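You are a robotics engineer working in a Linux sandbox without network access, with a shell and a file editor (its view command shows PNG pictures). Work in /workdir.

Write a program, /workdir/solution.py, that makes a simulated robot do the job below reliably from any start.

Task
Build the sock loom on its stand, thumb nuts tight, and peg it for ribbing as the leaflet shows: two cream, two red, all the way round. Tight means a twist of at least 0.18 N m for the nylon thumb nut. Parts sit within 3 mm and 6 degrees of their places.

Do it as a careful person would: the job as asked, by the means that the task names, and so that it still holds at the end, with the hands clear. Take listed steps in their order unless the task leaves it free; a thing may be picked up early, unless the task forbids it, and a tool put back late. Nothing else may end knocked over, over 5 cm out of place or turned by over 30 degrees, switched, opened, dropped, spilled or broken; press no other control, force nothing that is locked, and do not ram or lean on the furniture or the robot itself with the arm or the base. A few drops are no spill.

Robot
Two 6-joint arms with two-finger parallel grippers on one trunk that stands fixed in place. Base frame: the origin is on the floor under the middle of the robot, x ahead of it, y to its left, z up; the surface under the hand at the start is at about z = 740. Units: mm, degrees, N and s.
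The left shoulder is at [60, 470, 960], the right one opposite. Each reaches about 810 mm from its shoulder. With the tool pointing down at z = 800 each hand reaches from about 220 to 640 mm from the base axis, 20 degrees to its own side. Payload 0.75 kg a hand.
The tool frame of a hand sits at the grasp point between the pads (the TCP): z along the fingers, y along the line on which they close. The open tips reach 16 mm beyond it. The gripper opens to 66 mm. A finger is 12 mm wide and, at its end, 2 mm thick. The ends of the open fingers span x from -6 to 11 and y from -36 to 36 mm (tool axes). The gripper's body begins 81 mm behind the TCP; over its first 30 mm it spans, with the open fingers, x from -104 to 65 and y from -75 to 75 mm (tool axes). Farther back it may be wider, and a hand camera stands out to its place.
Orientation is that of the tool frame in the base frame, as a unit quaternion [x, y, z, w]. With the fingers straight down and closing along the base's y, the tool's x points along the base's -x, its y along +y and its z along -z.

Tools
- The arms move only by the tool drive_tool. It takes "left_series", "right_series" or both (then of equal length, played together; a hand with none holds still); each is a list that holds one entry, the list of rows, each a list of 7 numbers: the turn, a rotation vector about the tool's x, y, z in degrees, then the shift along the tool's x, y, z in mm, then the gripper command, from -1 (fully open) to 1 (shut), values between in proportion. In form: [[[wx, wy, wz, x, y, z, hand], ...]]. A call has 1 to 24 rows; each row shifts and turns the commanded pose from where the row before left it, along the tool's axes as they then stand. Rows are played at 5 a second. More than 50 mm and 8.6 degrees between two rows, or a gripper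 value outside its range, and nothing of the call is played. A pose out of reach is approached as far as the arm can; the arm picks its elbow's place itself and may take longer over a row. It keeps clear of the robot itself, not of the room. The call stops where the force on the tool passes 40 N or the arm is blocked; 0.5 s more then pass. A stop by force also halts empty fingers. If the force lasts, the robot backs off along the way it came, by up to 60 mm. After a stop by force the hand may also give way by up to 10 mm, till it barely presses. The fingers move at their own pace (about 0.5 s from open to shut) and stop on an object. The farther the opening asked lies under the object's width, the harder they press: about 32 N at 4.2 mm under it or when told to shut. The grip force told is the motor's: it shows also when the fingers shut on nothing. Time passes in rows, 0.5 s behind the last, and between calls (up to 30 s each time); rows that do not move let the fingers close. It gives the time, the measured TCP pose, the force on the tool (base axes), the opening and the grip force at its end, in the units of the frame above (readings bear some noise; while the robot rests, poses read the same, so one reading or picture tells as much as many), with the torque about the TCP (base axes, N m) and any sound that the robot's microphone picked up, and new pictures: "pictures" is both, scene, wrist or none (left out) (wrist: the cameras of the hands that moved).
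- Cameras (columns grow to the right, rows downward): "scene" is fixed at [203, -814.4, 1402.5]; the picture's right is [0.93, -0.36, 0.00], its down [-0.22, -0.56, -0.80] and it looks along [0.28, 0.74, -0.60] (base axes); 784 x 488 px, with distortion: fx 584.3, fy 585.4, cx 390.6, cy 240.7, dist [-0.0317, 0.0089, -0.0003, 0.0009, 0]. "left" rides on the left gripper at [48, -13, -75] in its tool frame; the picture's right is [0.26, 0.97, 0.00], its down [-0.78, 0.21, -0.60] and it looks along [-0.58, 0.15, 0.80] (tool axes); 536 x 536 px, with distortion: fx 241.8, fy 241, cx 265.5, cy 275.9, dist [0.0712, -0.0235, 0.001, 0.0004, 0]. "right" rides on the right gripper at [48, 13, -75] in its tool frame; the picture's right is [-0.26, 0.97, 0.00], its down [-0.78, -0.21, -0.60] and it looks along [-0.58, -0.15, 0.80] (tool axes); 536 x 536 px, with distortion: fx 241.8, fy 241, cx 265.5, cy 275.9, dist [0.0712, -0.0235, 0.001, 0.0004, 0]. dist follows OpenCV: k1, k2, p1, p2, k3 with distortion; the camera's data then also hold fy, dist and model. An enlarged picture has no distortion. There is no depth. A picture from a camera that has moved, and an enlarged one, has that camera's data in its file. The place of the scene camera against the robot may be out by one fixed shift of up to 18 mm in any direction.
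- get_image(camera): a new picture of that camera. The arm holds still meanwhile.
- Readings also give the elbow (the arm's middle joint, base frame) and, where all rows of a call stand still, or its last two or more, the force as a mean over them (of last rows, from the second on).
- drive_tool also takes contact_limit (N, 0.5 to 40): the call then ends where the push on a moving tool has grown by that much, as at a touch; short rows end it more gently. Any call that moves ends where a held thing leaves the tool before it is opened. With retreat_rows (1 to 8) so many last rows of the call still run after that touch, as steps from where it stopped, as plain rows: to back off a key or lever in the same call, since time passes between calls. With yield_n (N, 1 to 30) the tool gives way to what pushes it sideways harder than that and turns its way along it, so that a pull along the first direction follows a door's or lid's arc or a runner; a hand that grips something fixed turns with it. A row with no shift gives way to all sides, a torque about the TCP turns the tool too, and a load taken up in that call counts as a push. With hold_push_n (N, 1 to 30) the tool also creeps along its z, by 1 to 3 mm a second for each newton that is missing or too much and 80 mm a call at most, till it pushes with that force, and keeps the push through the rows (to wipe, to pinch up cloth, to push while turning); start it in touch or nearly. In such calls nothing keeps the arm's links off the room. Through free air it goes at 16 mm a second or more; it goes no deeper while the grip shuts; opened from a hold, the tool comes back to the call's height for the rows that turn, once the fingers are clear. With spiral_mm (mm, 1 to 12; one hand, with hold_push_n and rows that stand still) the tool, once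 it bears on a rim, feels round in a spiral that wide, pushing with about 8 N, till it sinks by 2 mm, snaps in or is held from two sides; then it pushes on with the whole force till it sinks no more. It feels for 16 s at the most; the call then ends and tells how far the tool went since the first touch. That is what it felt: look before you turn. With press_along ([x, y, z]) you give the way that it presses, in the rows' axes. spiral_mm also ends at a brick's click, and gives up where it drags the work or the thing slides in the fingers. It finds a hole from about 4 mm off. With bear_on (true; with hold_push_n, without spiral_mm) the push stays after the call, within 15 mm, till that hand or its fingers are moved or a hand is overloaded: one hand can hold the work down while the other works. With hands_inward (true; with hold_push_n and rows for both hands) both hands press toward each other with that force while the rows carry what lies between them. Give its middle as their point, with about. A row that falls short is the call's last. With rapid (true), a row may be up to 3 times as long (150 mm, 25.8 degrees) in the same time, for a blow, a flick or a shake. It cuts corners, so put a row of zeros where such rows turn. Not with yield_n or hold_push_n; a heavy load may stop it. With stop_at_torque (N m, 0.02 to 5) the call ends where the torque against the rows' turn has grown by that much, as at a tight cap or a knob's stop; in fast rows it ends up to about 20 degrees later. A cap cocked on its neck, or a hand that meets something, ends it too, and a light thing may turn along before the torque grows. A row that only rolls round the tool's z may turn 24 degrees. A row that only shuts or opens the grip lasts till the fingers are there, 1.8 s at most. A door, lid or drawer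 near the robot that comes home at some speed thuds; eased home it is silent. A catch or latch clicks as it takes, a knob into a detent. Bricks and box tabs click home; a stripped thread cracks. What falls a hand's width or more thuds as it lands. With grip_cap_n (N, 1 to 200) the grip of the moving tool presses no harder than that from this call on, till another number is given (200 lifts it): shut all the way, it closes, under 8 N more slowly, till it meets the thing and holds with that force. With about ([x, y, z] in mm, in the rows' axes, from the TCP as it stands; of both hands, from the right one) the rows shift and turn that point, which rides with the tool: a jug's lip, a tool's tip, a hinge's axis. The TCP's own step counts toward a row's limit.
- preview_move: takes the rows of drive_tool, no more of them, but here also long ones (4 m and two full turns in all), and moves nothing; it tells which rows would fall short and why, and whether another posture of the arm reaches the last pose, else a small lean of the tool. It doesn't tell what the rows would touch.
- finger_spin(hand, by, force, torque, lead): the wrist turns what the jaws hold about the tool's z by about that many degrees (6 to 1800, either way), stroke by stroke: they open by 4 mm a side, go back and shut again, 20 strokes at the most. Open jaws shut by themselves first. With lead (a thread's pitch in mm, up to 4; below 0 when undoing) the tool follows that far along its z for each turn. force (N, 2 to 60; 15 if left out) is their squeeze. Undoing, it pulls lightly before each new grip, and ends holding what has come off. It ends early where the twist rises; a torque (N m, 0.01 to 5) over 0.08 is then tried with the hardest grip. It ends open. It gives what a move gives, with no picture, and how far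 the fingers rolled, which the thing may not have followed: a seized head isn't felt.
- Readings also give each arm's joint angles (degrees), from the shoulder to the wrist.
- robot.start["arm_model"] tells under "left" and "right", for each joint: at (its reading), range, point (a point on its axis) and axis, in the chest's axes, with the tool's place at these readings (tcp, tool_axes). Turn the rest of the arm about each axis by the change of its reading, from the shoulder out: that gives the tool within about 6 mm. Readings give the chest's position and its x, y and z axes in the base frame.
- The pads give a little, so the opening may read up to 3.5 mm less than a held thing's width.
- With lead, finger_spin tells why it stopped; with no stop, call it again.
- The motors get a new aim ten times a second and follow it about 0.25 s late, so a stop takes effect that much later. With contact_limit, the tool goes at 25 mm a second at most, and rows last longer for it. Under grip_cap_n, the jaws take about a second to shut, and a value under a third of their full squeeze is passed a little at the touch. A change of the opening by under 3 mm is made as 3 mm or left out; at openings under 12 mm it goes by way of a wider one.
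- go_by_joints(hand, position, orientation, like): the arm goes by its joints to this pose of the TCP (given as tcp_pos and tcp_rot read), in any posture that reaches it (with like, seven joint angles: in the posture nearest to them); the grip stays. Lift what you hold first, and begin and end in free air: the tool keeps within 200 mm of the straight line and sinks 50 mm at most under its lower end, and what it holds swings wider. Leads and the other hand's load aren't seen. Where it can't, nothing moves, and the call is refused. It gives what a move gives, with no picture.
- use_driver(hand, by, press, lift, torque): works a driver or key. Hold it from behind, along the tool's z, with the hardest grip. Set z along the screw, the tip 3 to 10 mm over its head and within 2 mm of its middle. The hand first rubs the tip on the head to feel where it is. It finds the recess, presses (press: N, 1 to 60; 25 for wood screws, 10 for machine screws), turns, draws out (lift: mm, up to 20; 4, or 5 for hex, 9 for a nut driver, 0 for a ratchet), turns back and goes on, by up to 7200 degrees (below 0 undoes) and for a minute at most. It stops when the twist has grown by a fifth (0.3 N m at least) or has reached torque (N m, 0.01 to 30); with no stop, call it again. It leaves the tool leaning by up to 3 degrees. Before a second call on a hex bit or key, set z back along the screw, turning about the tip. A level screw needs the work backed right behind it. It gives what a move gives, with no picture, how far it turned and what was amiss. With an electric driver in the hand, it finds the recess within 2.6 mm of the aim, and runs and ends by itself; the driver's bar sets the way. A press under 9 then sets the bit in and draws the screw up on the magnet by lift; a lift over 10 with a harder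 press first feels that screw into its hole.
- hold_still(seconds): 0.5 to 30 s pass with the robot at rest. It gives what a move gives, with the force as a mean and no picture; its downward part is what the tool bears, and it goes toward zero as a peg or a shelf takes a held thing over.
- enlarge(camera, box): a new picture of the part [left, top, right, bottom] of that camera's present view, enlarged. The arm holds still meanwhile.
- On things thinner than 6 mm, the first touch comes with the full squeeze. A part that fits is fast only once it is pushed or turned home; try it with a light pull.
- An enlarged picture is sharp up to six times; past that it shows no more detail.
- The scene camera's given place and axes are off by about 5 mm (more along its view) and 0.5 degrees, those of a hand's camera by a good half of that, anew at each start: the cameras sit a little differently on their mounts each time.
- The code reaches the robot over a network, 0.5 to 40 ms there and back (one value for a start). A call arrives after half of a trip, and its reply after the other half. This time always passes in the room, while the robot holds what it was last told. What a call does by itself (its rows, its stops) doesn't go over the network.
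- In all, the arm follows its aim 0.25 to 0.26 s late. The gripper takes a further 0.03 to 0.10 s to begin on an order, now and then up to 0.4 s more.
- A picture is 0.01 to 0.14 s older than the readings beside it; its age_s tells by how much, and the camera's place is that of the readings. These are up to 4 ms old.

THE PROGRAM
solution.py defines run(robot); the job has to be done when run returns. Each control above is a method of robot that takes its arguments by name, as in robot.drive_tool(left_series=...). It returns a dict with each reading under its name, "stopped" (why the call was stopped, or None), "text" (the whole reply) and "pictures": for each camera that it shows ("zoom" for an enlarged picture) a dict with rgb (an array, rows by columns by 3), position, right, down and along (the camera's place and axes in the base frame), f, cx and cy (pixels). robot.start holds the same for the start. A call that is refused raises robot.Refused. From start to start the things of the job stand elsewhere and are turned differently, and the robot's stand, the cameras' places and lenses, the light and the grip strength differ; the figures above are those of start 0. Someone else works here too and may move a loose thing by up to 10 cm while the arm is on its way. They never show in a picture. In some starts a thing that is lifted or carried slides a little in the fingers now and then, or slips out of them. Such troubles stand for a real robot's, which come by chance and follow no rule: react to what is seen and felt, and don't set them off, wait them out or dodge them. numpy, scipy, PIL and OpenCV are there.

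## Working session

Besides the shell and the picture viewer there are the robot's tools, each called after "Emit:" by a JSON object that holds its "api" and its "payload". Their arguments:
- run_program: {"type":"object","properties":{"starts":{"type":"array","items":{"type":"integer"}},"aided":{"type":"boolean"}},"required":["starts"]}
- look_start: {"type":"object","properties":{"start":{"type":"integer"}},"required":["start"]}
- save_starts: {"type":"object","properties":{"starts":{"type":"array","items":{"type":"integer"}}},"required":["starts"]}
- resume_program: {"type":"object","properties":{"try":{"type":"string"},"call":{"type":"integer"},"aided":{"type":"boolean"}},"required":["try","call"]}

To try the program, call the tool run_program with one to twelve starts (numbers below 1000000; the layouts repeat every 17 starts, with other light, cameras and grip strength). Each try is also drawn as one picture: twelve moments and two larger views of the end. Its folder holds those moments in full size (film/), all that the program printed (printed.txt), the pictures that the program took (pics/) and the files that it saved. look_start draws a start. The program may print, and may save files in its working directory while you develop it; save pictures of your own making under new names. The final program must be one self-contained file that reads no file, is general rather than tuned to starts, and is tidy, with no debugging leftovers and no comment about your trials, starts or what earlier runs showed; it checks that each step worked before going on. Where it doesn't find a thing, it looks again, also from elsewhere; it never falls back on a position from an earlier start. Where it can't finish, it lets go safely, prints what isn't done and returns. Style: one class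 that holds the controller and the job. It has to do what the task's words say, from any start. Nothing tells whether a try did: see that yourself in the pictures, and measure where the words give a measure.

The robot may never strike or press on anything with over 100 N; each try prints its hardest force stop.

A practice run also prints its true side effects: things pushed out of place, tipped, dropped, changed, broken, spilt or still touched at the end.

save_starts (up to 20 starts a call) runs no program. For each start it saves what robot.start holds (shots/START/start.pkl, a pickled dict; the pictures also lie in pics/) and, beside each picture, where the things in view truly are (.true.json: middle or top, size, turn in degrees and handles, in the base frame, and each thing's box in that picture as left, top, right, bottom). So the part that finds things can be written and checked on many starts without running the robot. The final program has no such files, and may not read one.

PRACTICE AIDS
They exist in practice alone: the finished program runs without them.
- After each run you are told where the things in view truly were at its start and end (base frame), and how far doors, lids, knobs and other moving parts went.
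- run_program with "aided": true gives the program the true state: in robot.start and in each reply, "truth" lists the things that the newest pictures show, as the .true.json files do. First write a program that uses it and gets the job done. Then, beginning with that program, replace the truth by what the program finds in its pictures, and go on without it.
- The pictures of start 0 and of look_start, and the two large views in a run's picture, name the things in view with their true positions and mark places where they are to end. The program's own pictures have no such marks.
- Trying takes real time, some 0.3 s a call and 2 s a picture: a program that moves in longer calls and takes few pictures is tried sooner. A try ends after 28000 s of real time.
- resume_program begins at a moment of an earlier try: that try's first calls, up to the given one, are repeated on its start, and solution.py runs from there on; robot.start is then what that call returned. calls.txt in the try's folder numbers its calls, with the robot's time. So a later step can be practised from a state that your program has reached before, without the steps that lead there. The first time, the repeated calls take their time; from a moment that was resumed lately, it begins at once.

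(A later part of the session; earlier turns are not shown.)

```bash
cd /workdir && cat src/a_head.py src/b_shapes.py src/c_see.py
```

```text
"""Builds the sock loom on its stand and pegs it for ribbing.

Lengths are in mm and angles in degrees.  A pose is a 4 x 4 matrix in the base
frame.  A part's own frame sits under its middle, z up, y along its length.
"""
from functools import partial
from itertools import product
from types import SimpleNamespace

import cv2
import numpy as np
from scipy.optimize import least_squares
from scipy.spatial.transform import Rotation

# ---------------------------------------------------------------- poses


def turn(axis, angle):
    """The pose (or poses) turned about axis 0, 1 or 2."""
    a = np.radians(angle)
    i, j = (axis + 1) % 3, (axis + 2) % 3
    pose = np.zeros(np.shape(a) + (4, 4)) + np.eye(4)
    pose[..., i, i] = pose[..., j, j] = np.cos(a)
    pose[..., j, i], pose[..., i, j] = np.sin(a), -np.sin(a)
    return pose


def shift(x=0.0, y=0.0, z=0.0):
    """The pose (or poses) shifted by x, y and z."""
    step = np.stack(np.broadcast_arrays(x, y, z), -1)
    pose = np.zeros(step.shape[:-1] + (4, 4)) + np.eye(4)
    pose[..., :3, 3] = step
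    return pose


def nudged(pose, change):
    """The pose shifted, and turned about its own origin, along the outer axes."""
    new = pose.copy()
    new[:3, :3] = Rotation.from_rotvec(change[3:], degrees=True).as_matrix() @ pose[:3, :3]
    new[:3, 3] += change[:3]
    return new


def change_between(old, new):
    """The shift and the rotation vector that nudge one pose into the other."""
    spin = Rotation.from_matrix(new[..., :3, :3] @ np.swapaxes(old[..., :3, :3], -1, -2))
    return np.concatenate([new[..., :3, 3] - old[..., :3, 3], spin.as_rotvec(degrees=True)], -1)


def carried(pose, points):
    """Points of a frame, told in the frame outside it."""
    return np.asarray(points, float) @ np.swapaxes(pose[..., :3, :3], -1, -2) + pose[..., None, :3, 3]


def heading(pose):
    return np.degrees(np.arctan2(pose[1, 0], pose[0, 0]))


def lean(pose):
    return np.degrees(np.arccos(np.clip(pose[2, 2], -1, 1)))


def levelled(pose):
    return shift(*pose[:3, 3]) @ turn(2, heading(pose))


inv = np.linalg.inv

# ---------------------------------------------------------------- the arms

SIDE = {"left": -1.0, "right": 1.0}
SHOULDER = {"left": np.array([60.0, 470.0, 960.0]), "right": np.array([60.0, -470.0, 960.0])}
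UPPER_ARM, ELBOW_OFFSET, FOREARM, HAND = 300.0, 59.55, 300.0, 199.8
JOINT_RANGE = np.array([[-170, -100, 6, -170, -100, -170], [170, 68, 174, 170, 123, 170]])
DOWN = turn(1, 180)


def forward(hand, q):
    """The tool's pose and the elbow's place at the joint angles q."""
    q, side = np.moveaxis(q, -1, 0), SIDE[hand]
    elbow = (shift(*SHOULDER[hand]) @ turn(2, side * q[0]) @ turn(1, q[1])
             @ shift(ELBOW_OFFSET, 0, UPPER_ARM))
    wrist = elbow @ turn(1, q[2] - 90) @ shift(FOREARM) @ turn(0, side * q[3]) @ turn(1, q[4])
    return wrist @ turn(0, side * q[5]) @ shift(HAND) @ turn(1, 90), elbow[..., :3, 3]


def backward(hand, pose):
    """The joint angles for a pose of the tool, NaN where it is out of reach."""
    side, upper = SIDE[hand], np.hypot(UPPER_ARM, ELBOW_OFFSET)
    x, y, z = np.moveaxis(pose[..., :3, 3] - HAND * pose[..., :3, 2] - SHOULDER[hand], -1, 0)
    span, rise = np.sqrt(x * x + y * y + z * z), np.degrees(np.arctan2(z, np.hypot(x, y)))
    with np.errstate(invalid="ignore"):
        above = np.degrees(np.arccos((upper ** 2 + span ** 2 - FOREARM ** 2) / (2 * upper * span)))
        below = np.degrees(np.arccos((FOREARM ** 2 + span ** 2 - upper ** 2) / (2 * FOREARM * span)))
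    swing = np.degrees(np.arctan2(y, x))
    pitch = 90 - rise - above - np.degrees(np.arctan2(ELBOW_OFFSET, UPPER_ARM))
    m = turn(1, rise - below) @ turn(2, -swing) @ pose @ turn(1, -90)
    wrist = np.degrees([side * np.arctan2(m[..., 1, 0], -m[..., 2, 0]),
                        np.arccos(np.clip(m[..., 0, 0], -1, 1)),
                        side * np.arctan2(m[..., 0, 1], m[..., 0, 2])])
    return np.stack([side * swing, pitch, below - rise - pitch + 90, *wrist], -1)


def jacobian(hand, q):
    """How the tool shifts and turns for a degree of each joint."""
    return change_between(forward(hand, q)[0], forward(hand, q + 0.01 * np.eye(6))[0]).T / 0.01


def read_pose(reply, hand):
    pose = shift(*reply[hand + "_tcp_pos"])
    pose[:3, :3] = Rotation.from_quat(reply[hand + "_tcp_rot"]).as_matrix()
    return pose


def read_joints(reply, hand):
    """The joint angles, sharpened by the readings of the tool and the elbow."""
    q = np.array(reply[hand + "_joint angles"], float)[[0, 1, 3, 4, 5, 6]]
    tool, elbow = forward(hand, q)
    weight = np.repeat([17, 28, 17, 33], [3, 3, 3, 6])
    slope = np.vstack([jacobian(hand, q), (forward(hand, q + 0.01 * np.eye(6))[1] - elbow).T / 0.01, np.eye(6)])
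    miss = np.r_[change_between(tool, read_pose(reply, hand)), reply[hand + "_elbow"] - elbow, np.zeros(6)]
    return q + np.linalg.lstsq(slope * weight[:, None], miss * weight, rcond=None)[0]


def camera_pose(picture):
    u, _, vt = np.linalg.svd(np.array([picture["right"], picture["down"], picture["along"]], float).T)
    pose = shift(*picture["position"])
    pose[:3, :3] = u @ vt
    return pose


def finger_corners(width):
    """The corners of the two fingers in the tool's frame."""
    levels = ((15.5, -1.2, 9.2, 2.2), (-16, -12.5, 15.5, 15.5), (-55, -30, 30, 23), (-80, -30, 15, 23))
    one = np.array([(x, width / 2 + u, z) for z, back, front, thick in levels
                    for x in (back, front) for u in (0, thick)])
    return one, one * [1, -1, 1]

# ---------------------------------------------------------------- the parts' shapes

TABLE, MAT = 740.0, 749.0


def line(a, b):
    """Points along an edge, each with the edge's direction."""
    a, b = np.array(a, float), np.array(b, float)
    length = np.linalg.norm(b - a)
    count = max(2, int(length / 2.5))
    return np.c_[a + np.outer((np.arange(count) + 0.5) / count, b - a), np.tile((b - a) / length, (count, 1))]


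def ring(x, y, z, radius, count=20):
    a = np.arange(count) * 2 * np.pi / count
    return np.c_[x + radius * np.cos(a), y + radius * np.sin(a), z + 0 * a, -np.sin(a), np.cos(a), 0 * a]


def frame(x, y0, y1, z):
    """The four edges of a level rectangle."""
    corners = [(-x, y0, z), (x, y0, z), (x, y1, z), (-x, y1, z)]
    return np.vstack([line(corners[i - 1], corners[i]) for i in range(4)])


def posts(x, y, z0, z1):
    """The four upright edges at plus and minus x and y."""
    return np.vstack([line((a, b, z0), (a, b, z1)) for a in (-x, x) for b in (-y, y)])


def block(x, y0, y1, z):
    return (-x, y0, 0), (x, y1, z)


def wooden(name, level, edges, boxes, holes=(), half_turn=True):
    """A part made of boxes; it is sought by its edges and holes at the given level."""
    solids = [np.stack(np.meshgrid(*np.transpose(box)), -1).reshape(-1, 3) for box in boxes]
    return SimpleNamespace(name=name, level=level, edges=np.vstack(edges + [ring(x, y, level, r) for x, y, r in holes]),
                           holes=np.array(holes, float), boxes=np.array(boxes, float), solids=solids, profile=None,
                           half_turn=half_turn)


def turned(name, profile, rims, boxes, lying):
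    """A round part given by its (height, radius) profile, the rims that show on it, and its pose when it lies."""
    solid = np.vstack([ring(0, 0, z, radius, 12)[:, :3] for z, radius in profile])
    return SimpleNamespace(name=name, profile=np.array(profile, float), rims=rims, boxes=np.array(boxes, float),
                           solids=[solid], lying=lying)


STAND = wooden(
    "stand", 18,
    [frame(91.7, -114.5, 114.5, 18), frame(91.7, -114.5, 114.5, 0.4), frame(85.6, -103.5, 103.5, 25),
     frame(75.6, 46.7, 92.9, 25), frame(75.6, -92.9, -46.7, 25)],
    [block(91.7, -114.5, 114.5, 18), block(85.6, -46.7, 46.7, 25), block(85.6, 92.9, 103.5, 25),
     block(85.6, -103.5, -92.9, 25), ((75.6, -103.5, 0), (85.6, 103.5, 25)), ((-85.6, -103.5, 0), (-75.6, 103.5, 25))])
BAR = wooden(
    "cross bar", 29,
    [frame(22, -75, -47.5, 29), frame(22, -24.5, 24.5, 29), frame(22, 47.5, 75, 29), frame(22, -75, 75, 0),
     frame(22, 24.5, 47.5, 10), frame(22, -47.5, -24.5, 10), posts(22, 75, 0, 29), posts(22, 47.5, 10, 29),
     posts(22, 24.5, 10, 29), ring(-6, 36, 39, 2.2, 8), ring(-6, -36, 39, 2.2, 8)],
    [block(22, -75, 75, 10), block(22, -75, -47.5, 29), block(22, -24.5, 24.5, 29), block(22, 47.5, 75, 29),
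     ((-9, 33, 0), (-3, 39, 39)), ((-9, -39, 0), (-3, -33, 39))],
    [(12, 12, 4.15), (12, -12, 4.15)], half_turn=False)
RAIL = wooden(
    "rail", 20, [frame(11, -112, 112, 20), frame(11, -112, 112, 0), posts(11, 112, 0, 20)],
    [block(11, -112, 112, 20)], [(0, y, 4.15) for y in (-36, -12, 12, 36)] + [(0, y, 3.7) for y in (-76, 76)])
HOLDER = wooden(
    "peg holder", 20, [frame(38, -110, 110, 20), frame(38, -110, 110, 0), posts(38, 110, 0, 20)],
    [block(38, -110, 110, 20)], [(x, y, 4.3) for x in (-19, 19) for y in range(-90, 91, 36)])
PEG = turned("peg", [(0, 2.9), (1.3, 4), (14, 4), (14, 6), (44, 6), (46, 7), (50, 7), (53, 4.5)], (7,),
             [((-6, -6, 0), (6, 6, 53))], shift(z=6.5) @ turn(1, 88.2) @ shift(z=-29))
NUT = turned("thumb nut", [(0, 7.5), (5, 7.5), (5, 12.6), (16, 12.5), (16, 3.7), (15.1, 3.25)], (0, 2, 3, 5),
             [((-11, -11, 0), (11, 11, 16))], shift(z=12.8) @ turn(1, 90) @ shift(z=-9))
NUT_FLIPPED = shift(z=16) @ turn(1, 180)
TENON = 14.0


def make_part(shape, pose, colour=None):
    return SimpleNamespace(shape=shape, pose=pose, colour=colour)


def joined(parts):
    """Wooden parts as one shape in the frame of the first."""
    edges, boxes = [], []
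    for part in parts:
        local = inv(parts[0].pose) @ part.pose
        edges.append(np.c_[carried(local, part.shape.edges[:, :3]), part.shape.edges[:, 3:] @ local[:3, :3].T])
        boxes += [np.sort(carried(local, box), axis=0) + [[0.4], [-0.4]] for box in part.shape.boxes]
    return wooden("loom", 18, edges, boxes)


def round_outline(shape, eye):
    """The edges that a round part shows to an eye in its own frame."""
    profile, away, bearing = shape.profile, np.hypot(*eye[:2]), np.arctan2(eye[1], eye[0])
    edges = []
    for (z0, r0), (z1, r1) in zip(profile, profile[1:]):
        graze = (r0 + (r1 - r0) * (eye[2] - z0) / (z1 - z0)) / away if z1 - z0 > 2.5 else 1
        for angle in bearing + np.array([-1, 1]) * np.arccos(graze) if abs(graze) < 1 else ():
            out = np.array([np.cos(angle), np.sin(angle), 0])
            edges.append(line(out * r0 + [0, 0, z0], out * r1 + [0, 0, z1]))
    faces = np.diff(np.vstack([(0, 0), profile, (profile[-1, 0], 0)]), axis=0)
    for i, (z, radius) in enumerate(profile):
        rim = ring(0, 0, z, radius, 28)
        sight = eye - rim[:, :3]
        outward = (sight[:, :2] * rim[:, :2]).sum(1) / radius
        below, above = (outward * rise - sight[:, 2] * widening > 0 for rise, widening in faces[i:i + 2])
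        edges.append(rim[below | above if i in shape.rims else below != above])
    edges = np.vstack(edges)
    sight = eye - edges[:, :3]
    sight /= np.linalg.norm(sight, axis=1, keepdims=True)
    ray = edges[:, None, :3] + sight[:, None] * np.arange(0.8, 50, 0.8)[:, None]
    body = np.interp(ray[..., 2], profile[:, 0] + 1e-6 * np.arange(len(profile)), profile[:, 1], left=0, right=0)
    return edges[~(np.hypot(ray[..., 0], ray[..., 1]) < body - 0.15).any(1)]


def screened(points, eye, boxes, swell, nearest=0.0):
    """Which points the boxes hide from the eye; with nearest far below 0, boxes behind them count too."""
    sight = (eye - points)[:, None] + 1e-9
    a, b = (boxes[:, 0] - swell - points[:, None]) / sight, (boxes[:, 1] + swell - points[:, None]) / sight
    return (np.maximum(a, b).min(2) > np.maximum(np.minimum(a, b).max(2), nearest)).any(1)

# ---------------------------------------------------------------- seeing


def make_view(picture, camera, tool, width):
    """A picture with its camera's pose and masks of what the fingers leave free: beyond them, and between them."""
    view = SimpleNamespace(rgb=picture["rgb"], camera=camera, f=picture["f"],
                           centre=np.array([picture["cx"], picture["cy"]]), outlines_only=False, likeness={})
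    view.tone = cv2.GaussianBlur(view.rgb.astype(np.float32) + 25, (0, 0), 0.8)
    view.free = np.zeros(view.rgb.shape[:2], np.uint8)
    view.free[4:-4, 4:-4] = 1
    fingers = [project(view, carried(tool, corners))[0].astype(np.int32) for corners in finger_corners(width)]
    near = fingers[0 if (inv(tool) @ camera)[1, 3] > 0 else 1]
    view.between = cv2.fillConvexPoly(view.free.copy(), cv2.convexHull(near[:8]), 0)
    for hull in map(cv2.convexHull, fingers):
        cv2.fillConvexPoly(view.free, hull, 0)
        cv2.polylines(view.free, [hull], True, 0, int(view.f / 20))
    return view


def altered(view, **changes):
    return SimpleNamespace(**{**vars(view), **changes})


def against_mat(view):
    """The view reduced to what is green and what is not, in which parts show their outlines only."""
    green = 1 + 0.3 * np.tanh((np.log(view.tone[..., 1] / view.tone[..., 0]) + 0.08) / 0.12)
    return altered(view, tone=np.dstack([green] * 3), outlines_only=True)


def project(view, points):
    """The pixels and the depths of points."""
    seen = (points - view.camera[:3, 3]) @ view.camera[:3, :3]
    depth = np.maximum(seen[..., 2], 5)
    return seen[..., :2] / depth[..., None] * view.f + view.centre, depth


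def sample(image, pixels, how=cv2.INTER_LINEAR):
    return cv2.remap(image, pixels.astype(np.float32), None, how)


def shown_points(view, points, pixels, others):
    """Which of the points neither the fingers nor the other parts hide."""
    shown = np.flatnonzero(sample(view.free, pixels[None], cv2.INTER_NEAREST)[0])
    for other in others if len(shown) else ():
        local = carried(inv(other.pose), np.vstack([points[shown], view.camera[:3, 3]]))
        shown = shown[~screened(local[:-1], local[-1], other.shape.boxes, 0.7)]
    return shown


def visible_edges(view, shape, pose, others):
    """The part's edge points that the view shows: places, pixels, normals and depths."""
    eye = carried(inv(pose), [view.camera[:3, 3]])[0]
    if shape.profile is None:
        edges = shape.edges[~screened(shape.edges[:, :3], eye, shape.boxes, -0.1, -9.0 * view.outlines_only)]
    else:
        edges = round_outline(shape, eye)
    points = carried(pose, edges[:, :3])
    pixels, depth = project(view, points)
    along = project(view, points + 0.1 * edges[:, 3:] @ pose[:3, :3].T)[0] - pixels
    normals = along[:, ::-1] * [-1, 1] / (np.linalg.norm(along, axis=1, keepdims=True) + 1e-9)
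    shown = shown_points(view, points, pixels, others)
    return points[shown], pixels[shown], normals[shown], depth[shown]


def edge_offsets(view, pixels, normals, reach):
    """How far along each normal the picture's likeliest edge lies, and its contrast."""
    span = float(reach.max())
    steps = np.arange(-span - 1.5, span + 1.6, 0.5)
    lines = pixels[:, None] + normals[:, None] * steps[:, None]
    beside = (normals[:, ::-1] * [1.5, -1.5])[:, None]
    tone = sum(sample(view.tone, lines + k * beside) for k in (-1, 0, 1)) / 3
    slope, level, steps = tone[:, 2:] - tone[:, :-2], tone[:, 2:-2] + 1e-3, steps[2:-2]
    before, here, after = (np.linalg.norm(part / level, axis=2) for part in (slope[:, :-2], slope[:, 1:-1], slope[:, 2:]))
    peak = (here >= after) & (here > before) & (abs(steps) <= reach[:, None])
    merit = peak * np.sqrt(np.minimum(here, 0.3)) * np.exp(-(steps / reach[:, None]) ** 2)
    best = np.arange(len(pixels)), merit.argmax(1)
    bend = np.minimum(before[best] - 2 * here[best] + after[best], -1e-9)
    return steps[best[1]] + 0.25 * (before[best] - after[best]) / bend, here[best] * peak[best]


def fit(shape, start, views, doubt, others=(), reaches=(5, 3, 2, 1.2, 0.7), slack=0.001):
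    """Lays a part's edges on those of the pictures.

    doubt tells how far the pose may be off, along and about each axis, and slack how far
    each view may be off by itself; reaches tell how far to seek the edges, pass by pass.
    Gives the pose, the share of the edges that were found, their number, and the
    information that the pictures hold on the pose.
    """
    prior = np.diag(1 / np.square([*doubt, *[slack] * 2 * len(views)], dtype=float))
    result = unseen = SimpleNamespace(pose=start, share=0.0, count=0, information=np.zeros((6, 6)))
    slips = np.zeros((len(views), 2))
    for reach in reaches:
        rows = []
        for view, slip, own in zip(views, slips, np.eye(len(views))):
            points, pixels, normals, depth = visible_edges(view, shape, result.pose, others)
            if len(points):
                scale = view.f / depth[:, None]
                pull = np.c_[normals, -((pixels - view.centre) * normals).sum(1) / view.f] * scale @ view.camera[:3, :3].T
                wide = np.clip(reach * scale[:, 0], 2, 40)
                rows.append(np.c_[np.transpose(edge_offsets(view, pixels + slip * scale, normals, wide)), wide, scale,
                                  pull, np.radians(np.cross(points - result.pose[:3, 3], pull)), np.kron(own, normals * scale)])
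        if not rows:
            return unseen
        rows = np.vstack(rows)
        (offset, contrast, wide, scale), slope = rows[:, :4].T, rows[:, 4:]
        trust = np.clip(contrast / 0.06, 0, 1) * (contrast > 0.02)
        change, drift = np.zeros(len(prior)), np.r_[change_between(start, result.pose), slips.ravel()]
        for width in (0.6, 0.4, 0.3, 0.25):
            weight = trust / (1 + ((offset - slope @ change) / (width * wide)) ** 2) ** 2
            information = slope.T @ (slope * weight[:, None])
            change = np.linalg.solve(information + prior, slope.T @ (weight * offset) - prior @ drift)
        found = (abs(offset - slope @ change) < np.maximum(1, 0.3 * scale)) & (contrast > 0.02)
        slips = slips + change[6:].reshape(-1, 2)
        result = SimpleNamespace(pose=nudged(result.pose, change[:6]), share=found.mean(), count=found.sum(),
                                 information=information[:6, :6])
    return result


def plan_view(view, image, area, level, step):
    """A picture as seen from straight above on a level plane, and where it shows that plane."""
    x, y = np.meshgrid(np.arange(area[0], area[1], step), np.arange(area[2], area[3], step))
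    pixels = project(view, np.stack([x, y, np.full(x.shape, level)], -1))[0]
    return sample(image, pixels), sample(view.free, pixels, cv2.INTER_NEAREST).astype(np.float32)


def edge_directions(views, area, level, step):
    """The direction of the edges on a level plane, as the cosine and sine of twice its angle."""
    total, count = 0, 0
    for view in views:
        tone, shown = plan_view(view, np.log(view.tone), area, level, step)
        shown = cv2.erode(shown, np.ones((5, 5)))[..., None]
        gx, gy = cv2.Sobel(tone, -1, 1, 0) / (8 * step), cv2.Sobel(tone, -1, 0, 1) / (8 * step)
        doubled = np.stack([(gx * gx - gy * gy).sum(2), (2 * gx * gy).sum(2)], -1)
        total = total + shown * doubled / ((gx * gx + gy * gy).sum(2, keepdims=True) + 0.06 ** 2)
        count = count + shown
    return total / np.maximum(count, 1)


def peaks(score, count, apart):
    """The best places of a map of scores, some cells apart."""
    score = score.copy()
    for _ in range(count):
        row, column = np.unravel_index(score.argmax(), score.shape)
        yield row, column, score[row, column]
        cv2.circle(score, (int(column), int(row)), int(apart), float(score.min()), -1)


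def wooden_candidates(shape, views, area, floor, count, step=1.5, headings=None):
    """Poses in which a wooden part's top outline and holes match the pictures best."""
    field = edge_directions(views, area, floor + shape.level, step)
    top = shape.edges[(shape.edges[:, 2] == shape.level) & (shape.edges[:, 5] == 0)]
    half = int(np.linalg.norm(top[:, :2], axis=1).max() / step) + 3
    if headings is None:
        headings = np.arange(0, 180 if shape.half_turn else 360, 2.0)
    best, best_heading = np.full(field.shape[:2], -1, np.float32), np.zeros(field.shape[:2])
    for angle in headings:
        spin = turn(2, angle)[:2, :2]
        cells = np.round(top[:, :2] @ spin.T / step).astype(int) + half
        c, s = (top[:, 3:5] @ spin.T).T
        kernel = np.zeros((2 * half + 1, 2 * half + 1, 2), np.float32)
        np.add.at(kernel, (cells[:, 1], cells[:, 0]), np.c_[s * s - c * c, -2 * s * c] / len(top))
        score = sum(cv2.filter2D(field[..., k], -1, kernel[..., k], borderType=cv2.BORDER_CONSTANT) for k in (0, 1))
        best_heading[score > best] = angle
        best = np.maximum(best, score)
    return [(shift(area[0] + column * step, area[2] + row * step, floor) @ turn(2, best_heading[row, column]), score)
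            for row, column, score in peaks(best, count, 6 / step)]
```

```bash
cd /workdir && cat src/d_find.py src/e_plan.py; cat dev/mk.sh dev/m.py dev/sf.py dev/st.py
```

```text
# ---------------------------------------------------------------- finding the parts

MAP_AREA = (60, 860, -720, 760)
PLATFORM_EDGE, PLATFORM_TOP = 165, 950
SURVEY_SLACK = 0.5


def tint(rgb):
    """Red and blue against green, which shade leaves alone."""
    tone = np.log(cv2.GaussianBlur(rgb.astype(np.float32), (0, 0), 0.8) + 6)
    return tone[..., ::2] - tone[..., 1:2]


def tints_at(view, points, others=()):
    """The tints, against the mat, of those points that the view shows."""
    pixels = project(view, points)[0]
    return sample(tint(view.rgb), pixels[None])[0, shown_points(view, points, pixels, others)] - view.mat_tint


def likeness(view, colour):
    """How like that colour each pixel is, from 0 to 1.  Pale is neither green, dark, nor as warm as the wood."""
    if colour not in view.likeness:
        red, blue = np.moveaxis(tint(view.rgb) - view.mat_tint, -1, 0)
        signs = [(red - 0.8) / 0.4] if colour == "red" else [
            (red + blue - 0.07) / 0.08, (view.wood_warmth - 0.02 - red + blue) / 0.08, (view.tone[..., 1] - 67) / 23]
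        view.likeness[colour] = np.float32(np.clip(signs, 0, 1).prod(0))
    return view.likeness[colour]


def in_colour(view, colour):
    """The view reduced to what has that colour and what has not."""
    return altered(view, tone=np.dstack([1 + 0.5 * cv2.GaussianBlur(likeness(view, colour), (0, 0), 1.2)] * 3))


def disc(radius):
    reach = np.arange(-int(radius), int(radius) + 1)
    return np.uint8(np.hypot(*np.meshgrid(reach, reach)) <= radius)


def cells(points):
    """The rows and columns of points on a height map, which has a cell for each mm."""
    low, high = np.array(MAP_AREA[::2]), np.array(MAP_AREA[1::2])
    index = (np.clip(points[..., :2], low, high - 1) - low + 0.5).astype(int)
    return index[..., 1], index[..., 0]


def ground_map(views, level, step=4):
    """The heights of the table, the mat and what stands around it, and the area in which parts may lie."""
    plans = [plan_view(view, tint(view.rgb) - view.mat_tint, MAP_AREA, level, step) for view in views]
    stack = np.ma.array([plan for plan, _ in plans], mask=[np.dstack([shown == 0] * 2) for _, shown in plans])
    colour = np.ma.median(stack, axis=0)
    shown, colour = ~colour.mask[..., 0], colour.filled(9)
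    green = cv2.morphologyEx(np.uint8((colour[..., 0] < 0.15) & (colour.sum(2) < 0.15)), cv2.MORPH_OPEN, disc(2))
    outlines = cv2.findContours(green, cv2.RETR_EXTERNAL, cv2.CHAIN_APPROX_NONE)[0]
    corners = cv2.boxPoints(cv2.minAreaRect(max(outlines, key=cv2.contourArea)))
    mat = cv2.fillConvexPoly(np.zeros_like(green), np.int32(corners.round()), 1)
    (front, right), (back, left) = corners.min(0), corners.max(0)
    table = np.median(colour[(cv2.dilate(mat, disc(7)) > cv2.dilate(mat, disc(2))) & shown], axis=0)
    foreign = np.uint8(shown & (mat == 0) & (np.linalg.norm(colour - table, axis=2) > 0.22))
    foreign[:, :int(front) + 12] = 0
    foreign = cv2.morphologyEx(cv2.morphologyEx(foreign, cv2.MORPH_OPEN, disc(4)), cv2.MORPH_CLOSE, disc(20))
    behind = np.cumsum(np.maximum.accumulate(foreign, axis=1), axis=1) * step
    beside = (np.arange(len(mat)) < right) | (np.arange(len(mat)) > left)
    tall = np.where(beside[:, None], 60 * foreign, np.minimum(2.2 * behind + 15 * (behind > 0), 260))
    heights = cv2.resize(np.float32(level - (MAT - TABLE) + tall), None, None, step, step, cv2.INTER_NEAREST)
    cv2.fillConvexPoly(heights, np.int32(corners * step), level)
    heights[:, :PLATFORM_EDGE - MAP_AREA[0]] = PLATFORM_TOP
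    area = step * np.array([front - 6, back + 30, right - 35, left + 35]) + np.repeat(MAP_AREA[::2], 2)
    return heights, area


def height_map(ground, parts):
    """The ground with the parts on it."""
    heights = np.zeros_like(ground)
    solids = [carried(part.pose, solid) for part in parts for solid in part.shape.solids]
    for solid in sorted(solids, key=lambda corners: corners[:, 2].max()):
        hull = cv2.convexHull(np.int32(np.transpose(cells(solid)[::-1])))
        cv2.fillConvexPoly(heights, hull, float(solid[:, 2].max()))
    return np.maximum(heights, ground)


def overlap(part, others):
    """Whether the part would share room with one of the others."""
    low, high = part.shape.boxes[0]
    spine = carried(part.pose, np.linspace(low, high, 30) * [0, part.shape.profile is None, 1])
    for other in others:
        local = carried(inv(other.pose), spine)[:, None]
        if ((local > other.shape.boxes[:, 0] - [2, 2, -2]) & (local < other.shape.boxes[:, 1] + [2, 2, -2])).all(2).sum() > 9:
            return True
    return False


def colour_map(views, colour, area, levels, step):
    """How much of the colour all views agree to see at those levels over each place."""
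    total, count = 0, 0
    for view in views:
        for level in levels:
            value, shown = plan_view(view, likeness(view, colour), area, level, step)
            total, count = total + value * shown, count + shown
    return total / np.maximum(count, 1.5 * len(levels))


def patch_scores(image, length, width, angle, step):
    """How well a rounded patch of that size stands out from what surrounds it."""
    half = int((length / 2 + 12) / step)
    x, y = np.meshgrid(*[np.arange(-half, half + 1) * step] * 2)
    along, across = np.tensordot(turn(2, -angle)[:2, :2], [x, y], 1)
    outside = np.hypot(np.maximum(abs(along) - (length - width) / 2, 0), across) - width / 2
    patch, rim = outside < -1, (outside > 3) & (outside < 9)
    return cv2.filter2D(image, -1, np.float32(patch / patch.sum() - rim / rim.sum()))


def round_candidates(shape, colour, views, area, heights, count, step=1.5):
    """Places where a round part of that colour may stand or lie, each with its score and the poses that it may have."""
    places = np.stack(np.meshgrid(np.arange(area[0], area[1], step), np.arange(area[2], area[3], step)), -1)
    floor, angles = heights[cells(places)], np.arange(0, 180, 10)
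    size, least, bands = (11, 0.25, ((36, 46, 52), (20, 28, 36))) if shape is PEG else (25, 0.35, ((14,),))
    for band in bands:
        standing = patch_scores(colour_map(views, colour, area, [floor + z for z in band], step), size, size, 0, step)
        for row, column, score in peaks(standing * (floor < MAT + 55), count + 10, 10 / step):
            x, y = places[row, column]
            spot, poses = shift(x, y, floor[row, column]), list(shift(x, y, np.unique(heights[cells(ring(x, y, 0, 14))].round())))
            if shape is NUT:
                poses += [spot @ turn(2, angle) @ NUT.lying for angle in range(0, 360, 30)]
            elif spot[2, 3] > MAT + TENON:
                poses += [shift(z=-TENON) @ spot]
            if score > least:
                yield score, poses
    if shape is PEG:
        flat = colour_map(views, colour, area, [floor + 6], step)
        lying = np.array([patch_scores(flat, 46, 11, angle, step) for angle in angles])
        for row, column, score in peaks(lying.max(0) * (floor < MAT + 55), count + 3, 14 / step):
            spot = shift(*places[row, column], floor[row, column]) @ turn(2, angles[lying[:, row, column].argmax()])
            if score > 0.45:
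                yield score - 0.2, [spot @ turn(2, end) @ shift(along) @ PEG.lying for end in (0, 180) for along in (-4, 2)]


def colour_share(part, views, others):
    """How much of the round part's body has its colour in the views."""
    body = carried(part.pose, [(0, 0, z) for z in range(17, 51, 3)] if part.shape is PEG else ring(0, 0, 13, 8, 12)[:, :3])
    values = []
    for view in views:
        pixels = project(view, body)[0]
        values += [sample(likeness(view, part.colour), pixels[None])[0, shown_points(view, body, pixels, others)]]
    values = np.concatenate(values)
    return values.mean() if len(values) else 0.0


def on_end(part):
    """Whether it is a round part with its axis upright, so that its heading means nothing."""
    return part.shape.profile is not None and bool(abs(part.pose[2, 2]) > 0.85)


def resting_fit(part, views, others, doubt=(4, 4, 1.5), reaches=(3, 2, 1, 0.7)):
    """Fits a part that rests on something level."""
    return fit(part.shape, part.pose, views, [*doubt, 0.7, 0.7, 0.01 if on_end(part) else 10], others, reaches, SURVEY_SLACK)


def nearby(parts, pose, distance):
    return [part for part in parts if np.linalg.norm(part.pose[:2, 3] - pose[:2, 3]) < distance]


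def find_wooden(shape, count, views, area, level, known):
    """Up to that many wooden parts of one shape that are not yet known."""
    found = []
    for floor in (level, level - (MAT - TABLE), level + 25):
        if len(found) < count:
            headings = np.arange(0, 180 if shape.half_turn else 360, 3.0)
            for pose, _ in wooden_candidates(shape, views, area, floor, 3 * count + 3, 2, headings):
                if len(found) < count and not overlap(make_part(shape, pose), known + found):
                    seen = fit(shape, pose, views, [5, 5, 3, 2, 2, 3], known + found, (4, 2.5, 1.5, 1), SURVEY_SLACK)
                    if seen.share > 0.78 and seen.count > 150:
                        found.append(make_part(shape, seen.pose))
    return found


def find_round(shape, colour, count, views, area, ground, known):
    """Up to that many pegs or nuts of one colour that are not yet known."""
    heights, found = height_map(ground, [part for part in known if part.shape.profile is None]), []
    candidates = round_candidates(shape, colour, views, area, heights, count) if count else ()
    for _, poses in sorted(candidates, key=lambda candidate: -candidate[0]):
        middle = carried(poses[0], shape.boxes[0]).mean(0)[None]
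        close = [view for view in views if sample(view.free, project(view, middle)[0][None], cv2.INTER_NEAREST)[0, 0]]
        close = sorted(close, key=lambda view: np.linalg.norm(view.camera[:3, 3] - middle))[:8]
        others = nearby(known + found, poses[0], 170)
        poses = [pose for pose in poses if not overlap(make_part(shape, pose), others)]
        if len(found) < count and poses and len(close) > 1 and ground[cells(middle[0])] < MAT + 15:
            part, share = examine(make_part(shape, None, colour), poses, close, others)
            if share > (0.66 if on_end(part) else 0.73) and colour_share(part, close, others) > 0.25 and not overlap(part, others):
                found.append(part)
    return found


def examine(part, poses, views, others):
    """The round part in the likeliest of these resting poses, and the share of its edges that then show."""
    plain, fits = [in_colour(view, part.colour) for view in views], []
    poses = [resting_fit(altered(part, pose=pose), plain, others, (4, 4, 0.1), (7, 5, 3)).pose for pose in poses]
    for step in shift([0, 2, -2, 2, -2], [0, 2, 2, -2, -2]):
        rough = [resting_fit(altered(part, pose=step @ pose), views, others, reaches=(2.5, 1.5)) for pose in poses]
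        best = np.argmax([seen.share for seen in rough])
        fits.append(resting_fit(altered(part, pose=rough[best].pose), views, others, (3, 3, 3)))
        fits[-1].pose[2, 3] = poses[best][2, 3]
        if fits[-1].share > (0.78 if part.shape is PEG else 0.88):
            break
    return altered(part, pose=best_of(fits).pose), best_of(fits).share


def best_of(fits):
    return max(fits, key=lambda seen: seen.share)


def best_fit(shape, starts, views, doubt, others=(), slack=0.001):
    """The best of the fits from several starting poses; a good one ends the search."""
    fits = []
    for start in starts:
        fits.append(fit(shape, start, views, doubt, others, (4, 2.5, 1.5, 1, 0.7), slack))
        if fits[-1].share > 0.85:
            break
    return best_of(fits)


def locate(part, views, others, doubt, slack=0.001):
    """Finds a resting part again, up to some mm from where it was."""
    starts = [shift(x, y) @ part.pose for x, y in ((0, 0), (5, 0), (-5, 0), (0, 5), (0, -5), (6, 6), (-6, 6), (6, -6), (-6, -6))]
    return best_fit(part.shape, starts, views, (*doubt[:5], 0.01) if on_end(part) else doubt, nearby(others, part.pose, 250), slack)

# ---------------------------------------------------------------- choosing grips

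HOVER = 60.0
MARGINS, MARGIN_COSTS = (1.5, 3, 5, 8), np.array([np.inf, 9, 3.5, 1, 0])
MOVE_COST = 8.0


def grip(height, tilt, cost=0.0, along=0.0, yaw=0.0, tip=6.5):
    """The tool's pose in a part's frame, with the pads' point that lies tip mm from their ends at that height."""
    return shift(0, along, height) @ turn(2, yaw) @ turn(1, -tilt) @ DOWN @ shift(-3.5, 0, tip - 15.5), cost


def handling(shape, width, gap, entry, spins, grips):
    """Adds to a shape how it is held: its width between the pads, the room that the open pads leave,
    how high over its seat it meets the first rim, the turns that leave it alike, and its grips."""
    shape.width, shape.opening, shape.entry, shape.spins = width, width + 2 * gap, entry, turn(2, spins)
    shape.grips, shape.grip_costs = (np.array(column) for column in zip(*grips))


TILTS, ROUND = (0, 15, 30, 45), np.arange(0, 360, 10)
handling(BAR, 44, 7, 7, [0], [grip(20, sign * tilt, abs(along) / 20, along, yaw) for tilt in TILTS
                              for sign in (1, -1) for along in (-14, 0, 14) for yaw in (90, -90)])
handling(RAIL, 22, 5, 29, [0, 180], [grip(11, sign * tilt, abs(along) / 20, along, 90) for tilt in TILTS
                                     for sign in (1, -1) for along in range(-64, 65, 16)])
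handling(PEG, 14, 4, 14, ROUND, [grip(height, tilt, cost) for tilt in TILTS for height, cost in ((41, 0), (47, 1.5))]
         + [grip(42, 45, 1.5, tip=3)] + [grip(32, tilt, 1, tip=4.5) for tilt in (-90, 90)]
         + [grip(30, tilt, 1.5, tip=3.5) for tilt in (-120, 120)] + [grip(30, tilt, 2, tip=3) for tilt in (-135, 135)])
handling(NUT, 25, 5, 9, ROUND, [grip(11.5, tilt) for tilt in (*TILTS, 90, -90, 120, -120, 135, -135, 180)])


def lattice(low, high, step=12):
    return np.stack(np.meshgrid(*[np.linspace(a, b, 2 + int((b - a) / step)) for a, b in zip(low, high)]), -1).reshape(-1, 3)


GRIPPER_BODY = np.vstack([lattice((-22, -77, -108), (22, 77, -81)), lattice((46, -26, -99), (68, 26, -77)),
                          lattice((-98, -22, -125), (-46, 22, -106)), lattice((-106, -22, -150), (-60, 22, -131), 24),
                          lattice((-32, -32, -240), (32, 32, -120), 40)])


def gripper_points(width):
    """Points all over the gripper, in the tool's frame."""
    levels = finger_corners(width)[0].reshape(4, 4, 3)
    finger = np.vstack([lattice(*corners[[0, 3]], 8)[::2] for a, b in zip(levels, levels[1:])
                        for corners in np.linspace(a, b, 6, endpoint=False)])
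    return np.vstack([finger, finger * [1, -1, 1], GRIPPER_BODY])


def swollen(heights):
    """The height map with everything on it widened by each of the margins."""
    return [cv2.dilate(heights, disc(margin)) for margin in MARGINS]


def headroom(heights, points):
    return points[..., 2] - heights[cells(points)]


def posture_cost(hand, tools):
    """How awkward these poses of the tool are for the arm; infinite where it can't take them."""
    q = backward(hand, tools)
    fine = np.all((q > [-160, -90, 26, -100, 12, -160]) & (q < [160, 64, 165, 100, 118, 160]), -1)
    stretch = np.maximum(45 - q[..., 2], 0) / 8 + np.maximum(q[..., 1] - 58, 0) / 2
    return np.where(fine, stretch + abs(q[..., 3]) / 60 + abs(q[..., 5]) / 120, np.inf)


def grip_costs(shape, pose, maps):
    """What it costs to hold a part at that pose, by hand, grip and spin."""
    tools = pose @ shape.spins @ shape.grips[:, None]
    tilt = np.degrees(np.arccos(np.clip(-tools[..., 2, 2], -1, 1)))
    cost = np.array([np.maximum(posture_cost(hand, tools), posture_cost(hand, shift(z=HOVER) @ tools)) for hand in SIDE])
    cost += np.where((tilt < 52) & (abs(tools[..., 2, 1]) < 0.2), (tilt / 28) ** 2 + 10 * abs(tools[..., 2, 1]), np.inf)
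    reached = np.isfinite(cost).any(0)
    local = gripper_points(shape.opening)
    points, spare = carried(tools[reached], local), np.interp(-local[:, 2], (-10, 80), (0, 5))
    cost[:, reached] += MARGIN_COSTS[sum((headroom(heights, points) > spare).all(1) for heights in maps)]
    return cost + shape.grip_costs[:, None] / 2


def grip_choices(shape, pose, maps, stroke=0):
    """The least cost and the best spin by hand and grip, such that the part can be turned by stroke steps of spin."""
    cost = grip_costs(shape, pose, maps)
    cost = np.max([np.roll(cost, step, 2) for step in range(stroke + 1)], 0)
    return cost.min(2), cost.argmin(2)


def stroke_lengths(cost):
    """By how many degrees a nut can be turned clockwise from each spin of each grip."""
    free = np.array([np.roll(np.isfinite(cost), step, -1) for step in range(29)])
    return 10 * (np.logical_and.accumulate(free).sum(0) - 1)


def cheapest_move(part, here, seat, there, extra=0.0):
    """The best move between two sets of grip choices: its cost, its hand, and its grip at both ends."""
    shape, total = part.shape, here[0] + there[0]
    best = np.unravel_index(total.argmin(), total.shape)
    return SimpleNamespace(part=part, seat=seat, cost=total[best] + MOVE_COST + extra, hand=list(SIDE)[best[0]],
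                           take=shape.spins[here[1][best]] @ shape.grips[best[1]],
                           leave=shape.spins[there[1][best]] @ shape.grips[best[1]])


def first_move(parts, seat, rests, maps_without):
    """The first move of the cheapest way to bring one of the parts to the seat, with two rests at the most."""
    shape, maps = seat.shape, maps_without(parts)
    there = grip_choices(shape, seat.pose, maps, 6 * (shape is NUT))
    heres = [(part, grip_choices(shape, part.pose, maps_without([part]))) for part in parts]
    moves = [cheapest_move(part, here, seat, there) for part, here in heres]
    if min(move.cost for move in moves) > 2 * MOVE_COST + 4 and rests:
        maps = maps_without([])
        between = [grip_choices(shape, rest.pose, maps) for rest in rests]
        tolls = np.array([rest.cost for rest in rests])
        costs = np.array([choices[0].ravel() for choices in between])
        once = (costs + there[0].ravel()).min(1) + MOVE_COST + tolls
        twice = (costs + (costs + once[:, None]).min(0)).min(1) + MOVE_COST + tolls
        moves += [cheapest_move(part, here, rest, choices, onward) for part, here in heres
                  for rest, choices, onward in zip(rests, between, np.minimum(once, twice))]
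    return min(moves, key=lambda move: move.cost)
#!/bin/sh
cd /workdir; cat src/[a-y]_*.py src/z_dev.py "$@" > solution.py; python3 -c "import ast;ast.parse(open('/workdir/solution.py').read())"
import sys,glob,pickle,json,time; sys.path.insert(0,'/workdir/dev')
open('/workdir/out/all.py','w').write(''.join(open(_f).read() for _f in sorted(glob.glob('/workdir/src/[a-y]_*.py')))); exec(compile(open('/workdir/out/all.py').read(),'/workdir/out/all.py','exec'))
from mont import mont
np.set_printoptions(precision=2,suppress=True,linewidth=170)
def overlay(view,items,others=(),sc=1,im=None):
    if im is None: im=cv2.resize(view.rgb[:,:,::-1],None,fx=sc,fy=sc,interpolation=cv2.INTER_CUBIC)
    for shape,pose,*col in items:
        for p in visible_edges(view,shape,pose,others)[1]:
            cv2.circle(im,tuple(int(a) for a in np.round(((p+.5)*sc-.5)*8)),6,col[0] if col else (0,255,255),-1,cv2.LINE_AA,3)
    return im
def undist(p):
    K=np.array([[p['f'],0,p['cx']],[0,p['fy'],p['cy']],[0,0,1]]); N=K.copy(); N[1,1]=p['f']
    return dict(p,rgb=cv2.undistort(p['rgb'],K,np.array(p['dist'],float),None,N))
def load(path):
    D=SimpleNamespace(**pickle.load(open(f'/workdir/runs/{path}/dump.pkl','rb')))
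    for v in D.views: v.outlines_only=False; v.likeness={}; v.tone=cv2.GaussianBlur(v.rgb.astype(np.float32)+25,(0,0),0.8)
    return D
def alltruth(D):
    out={}
    for l in D.log:
        for t in l['res'].get('truth') or []: out[(t['name'],tuple(t['centre']))]=t
    return list(out.values())
def load2(s):
    D=load(f'009_start{s}')
    for v in D.views: v.camera=forward(v.hand,v.motors+D.offset[v.hand])[0]@D.mount[v.hand]
    T=alltruth(D); A=[];B=[]
    for t in T:
        if t['name'] in('loom rail','loom cross bar'):
            p=min(D.parts[2:],key=lambda p:np.linalg.norm(p.pose[:2,3]-t['centre'][:2])); A.append(t['centre'][:2]);B.append(p.pose[:2,3])
    M=cv2.estimateAffinePartial2D(np.array(A,'f4'),np.array(B,'f4'),method=cv2.LMEDS)[0]
    for t in T: t['xy']=M@np.r_[t['centre'][:2],1]
    D.T=T; D.V=D.views[D.nsurvey:]
    for h in SIDE:
        M=np.vstack([sample(tint(v.rgb),px)[0][sample(v.free,px,0)[0]>0] for v in D.views[:D.nsurvey] if v.hand==h for px in [project(v,carried(D.stand.pose,frame(112,-130,130,0)[:,:3]))[0][None]]])
        for v in D.views:
            if v.hand==h: v.mat_tint=np.median(M,0)
    for p,sh in zip(D.parts,(STAND,HOLDER,RAIL,RAIL,BAR,BAR)): p.shape=sh; p.colour=None
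    return D
import io,zlib
SHAPES={s.name:s for s in (STAND,BAR,RAIL,HOLDER,PEG,NUT)}
class Pk(pickle.Pickler):
    def persistent_id(s,o): return o.name if any(o is v for v in SHAPES.values()) else None
class Un(pickle.Unpickler):
    def persistent_load(s,n): return SHAPES[n]
def wake(v,D=None):
    if not hasattr(v,'tool'):
        v.tool=forward(v.hand,v.motors+D.offset[v.hand])[0]; v.width=[l for l in D.log if l['n']==v.n-1][0]['res'][v.hand+'_width']
    w=make_view(dict(rgb=cv2.imdecode(v.png,-1),f=v.f,cx=v.centre[0],cy=v.centre[1]),v.camera,v.tool,v.width)
    return SimpleNamespace(**(vars(v)|vars(w)))
def load3(path,name='dump.pkl'):
    D=SimpleNamespace(**Un(io.BytesIO(zlib.decompress(open(f'/workdir/runs/{path}/{name}','rb').read()))).load())
    D.view=lambda n: wake([v for v in D.views if v.n==n][0],D)
    return D
def showfits(D,ns,cols=3,scale=.6):
    ims=[]
    for n in ns:
        v=D.view(n); im=v.rgb[:,:,::-1].copy()
        for f in D.fits:
            if f[0]==n: overlay(v if f[6] is None else altered(v,free=v.between),[(f[1],f[3],(0,255,255) if f[6] is None else (255,128,0))],f[4],im=im)
        ims.append(im)
    mont(ims,cols,scale=scale,labels=ns)
def builder(path):
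    b=LoomBuilder.__new__(LoomBuilder); vars(b).update(Un(io.BytesIO(zlib.decompress(open('/workdir/runs/'+path,'rb').read()))).load()); return b
exec(open('/workdir/dev/m.py').read())
showfits(load3(sys.argv[1]),[int(a) for a in sys.argv[4:]],int(sys.argv[2]),float(sys.argv[3]))
import sys,base64
print('STATE=%r'%base64.b85encode(open(sys.argv[1],'rb').read()))
```

```bash
cd /workdir && dev/mk.sh && tail -c 300 solution.py
```

```text
if k!='pictures'})),1))
def run(robot):
    b=Dev(robot,globals().get('STATE')); t=time.time()
    try: b.build()
    except Exception: say('CRASH',traceback.format_exc()); print('CRASH')
    finally: say(f'END n={b.robot.n} t={b.readings["time"]:.0f} real={time.time()-t:.0f}',b.undone()); b.dump()
```

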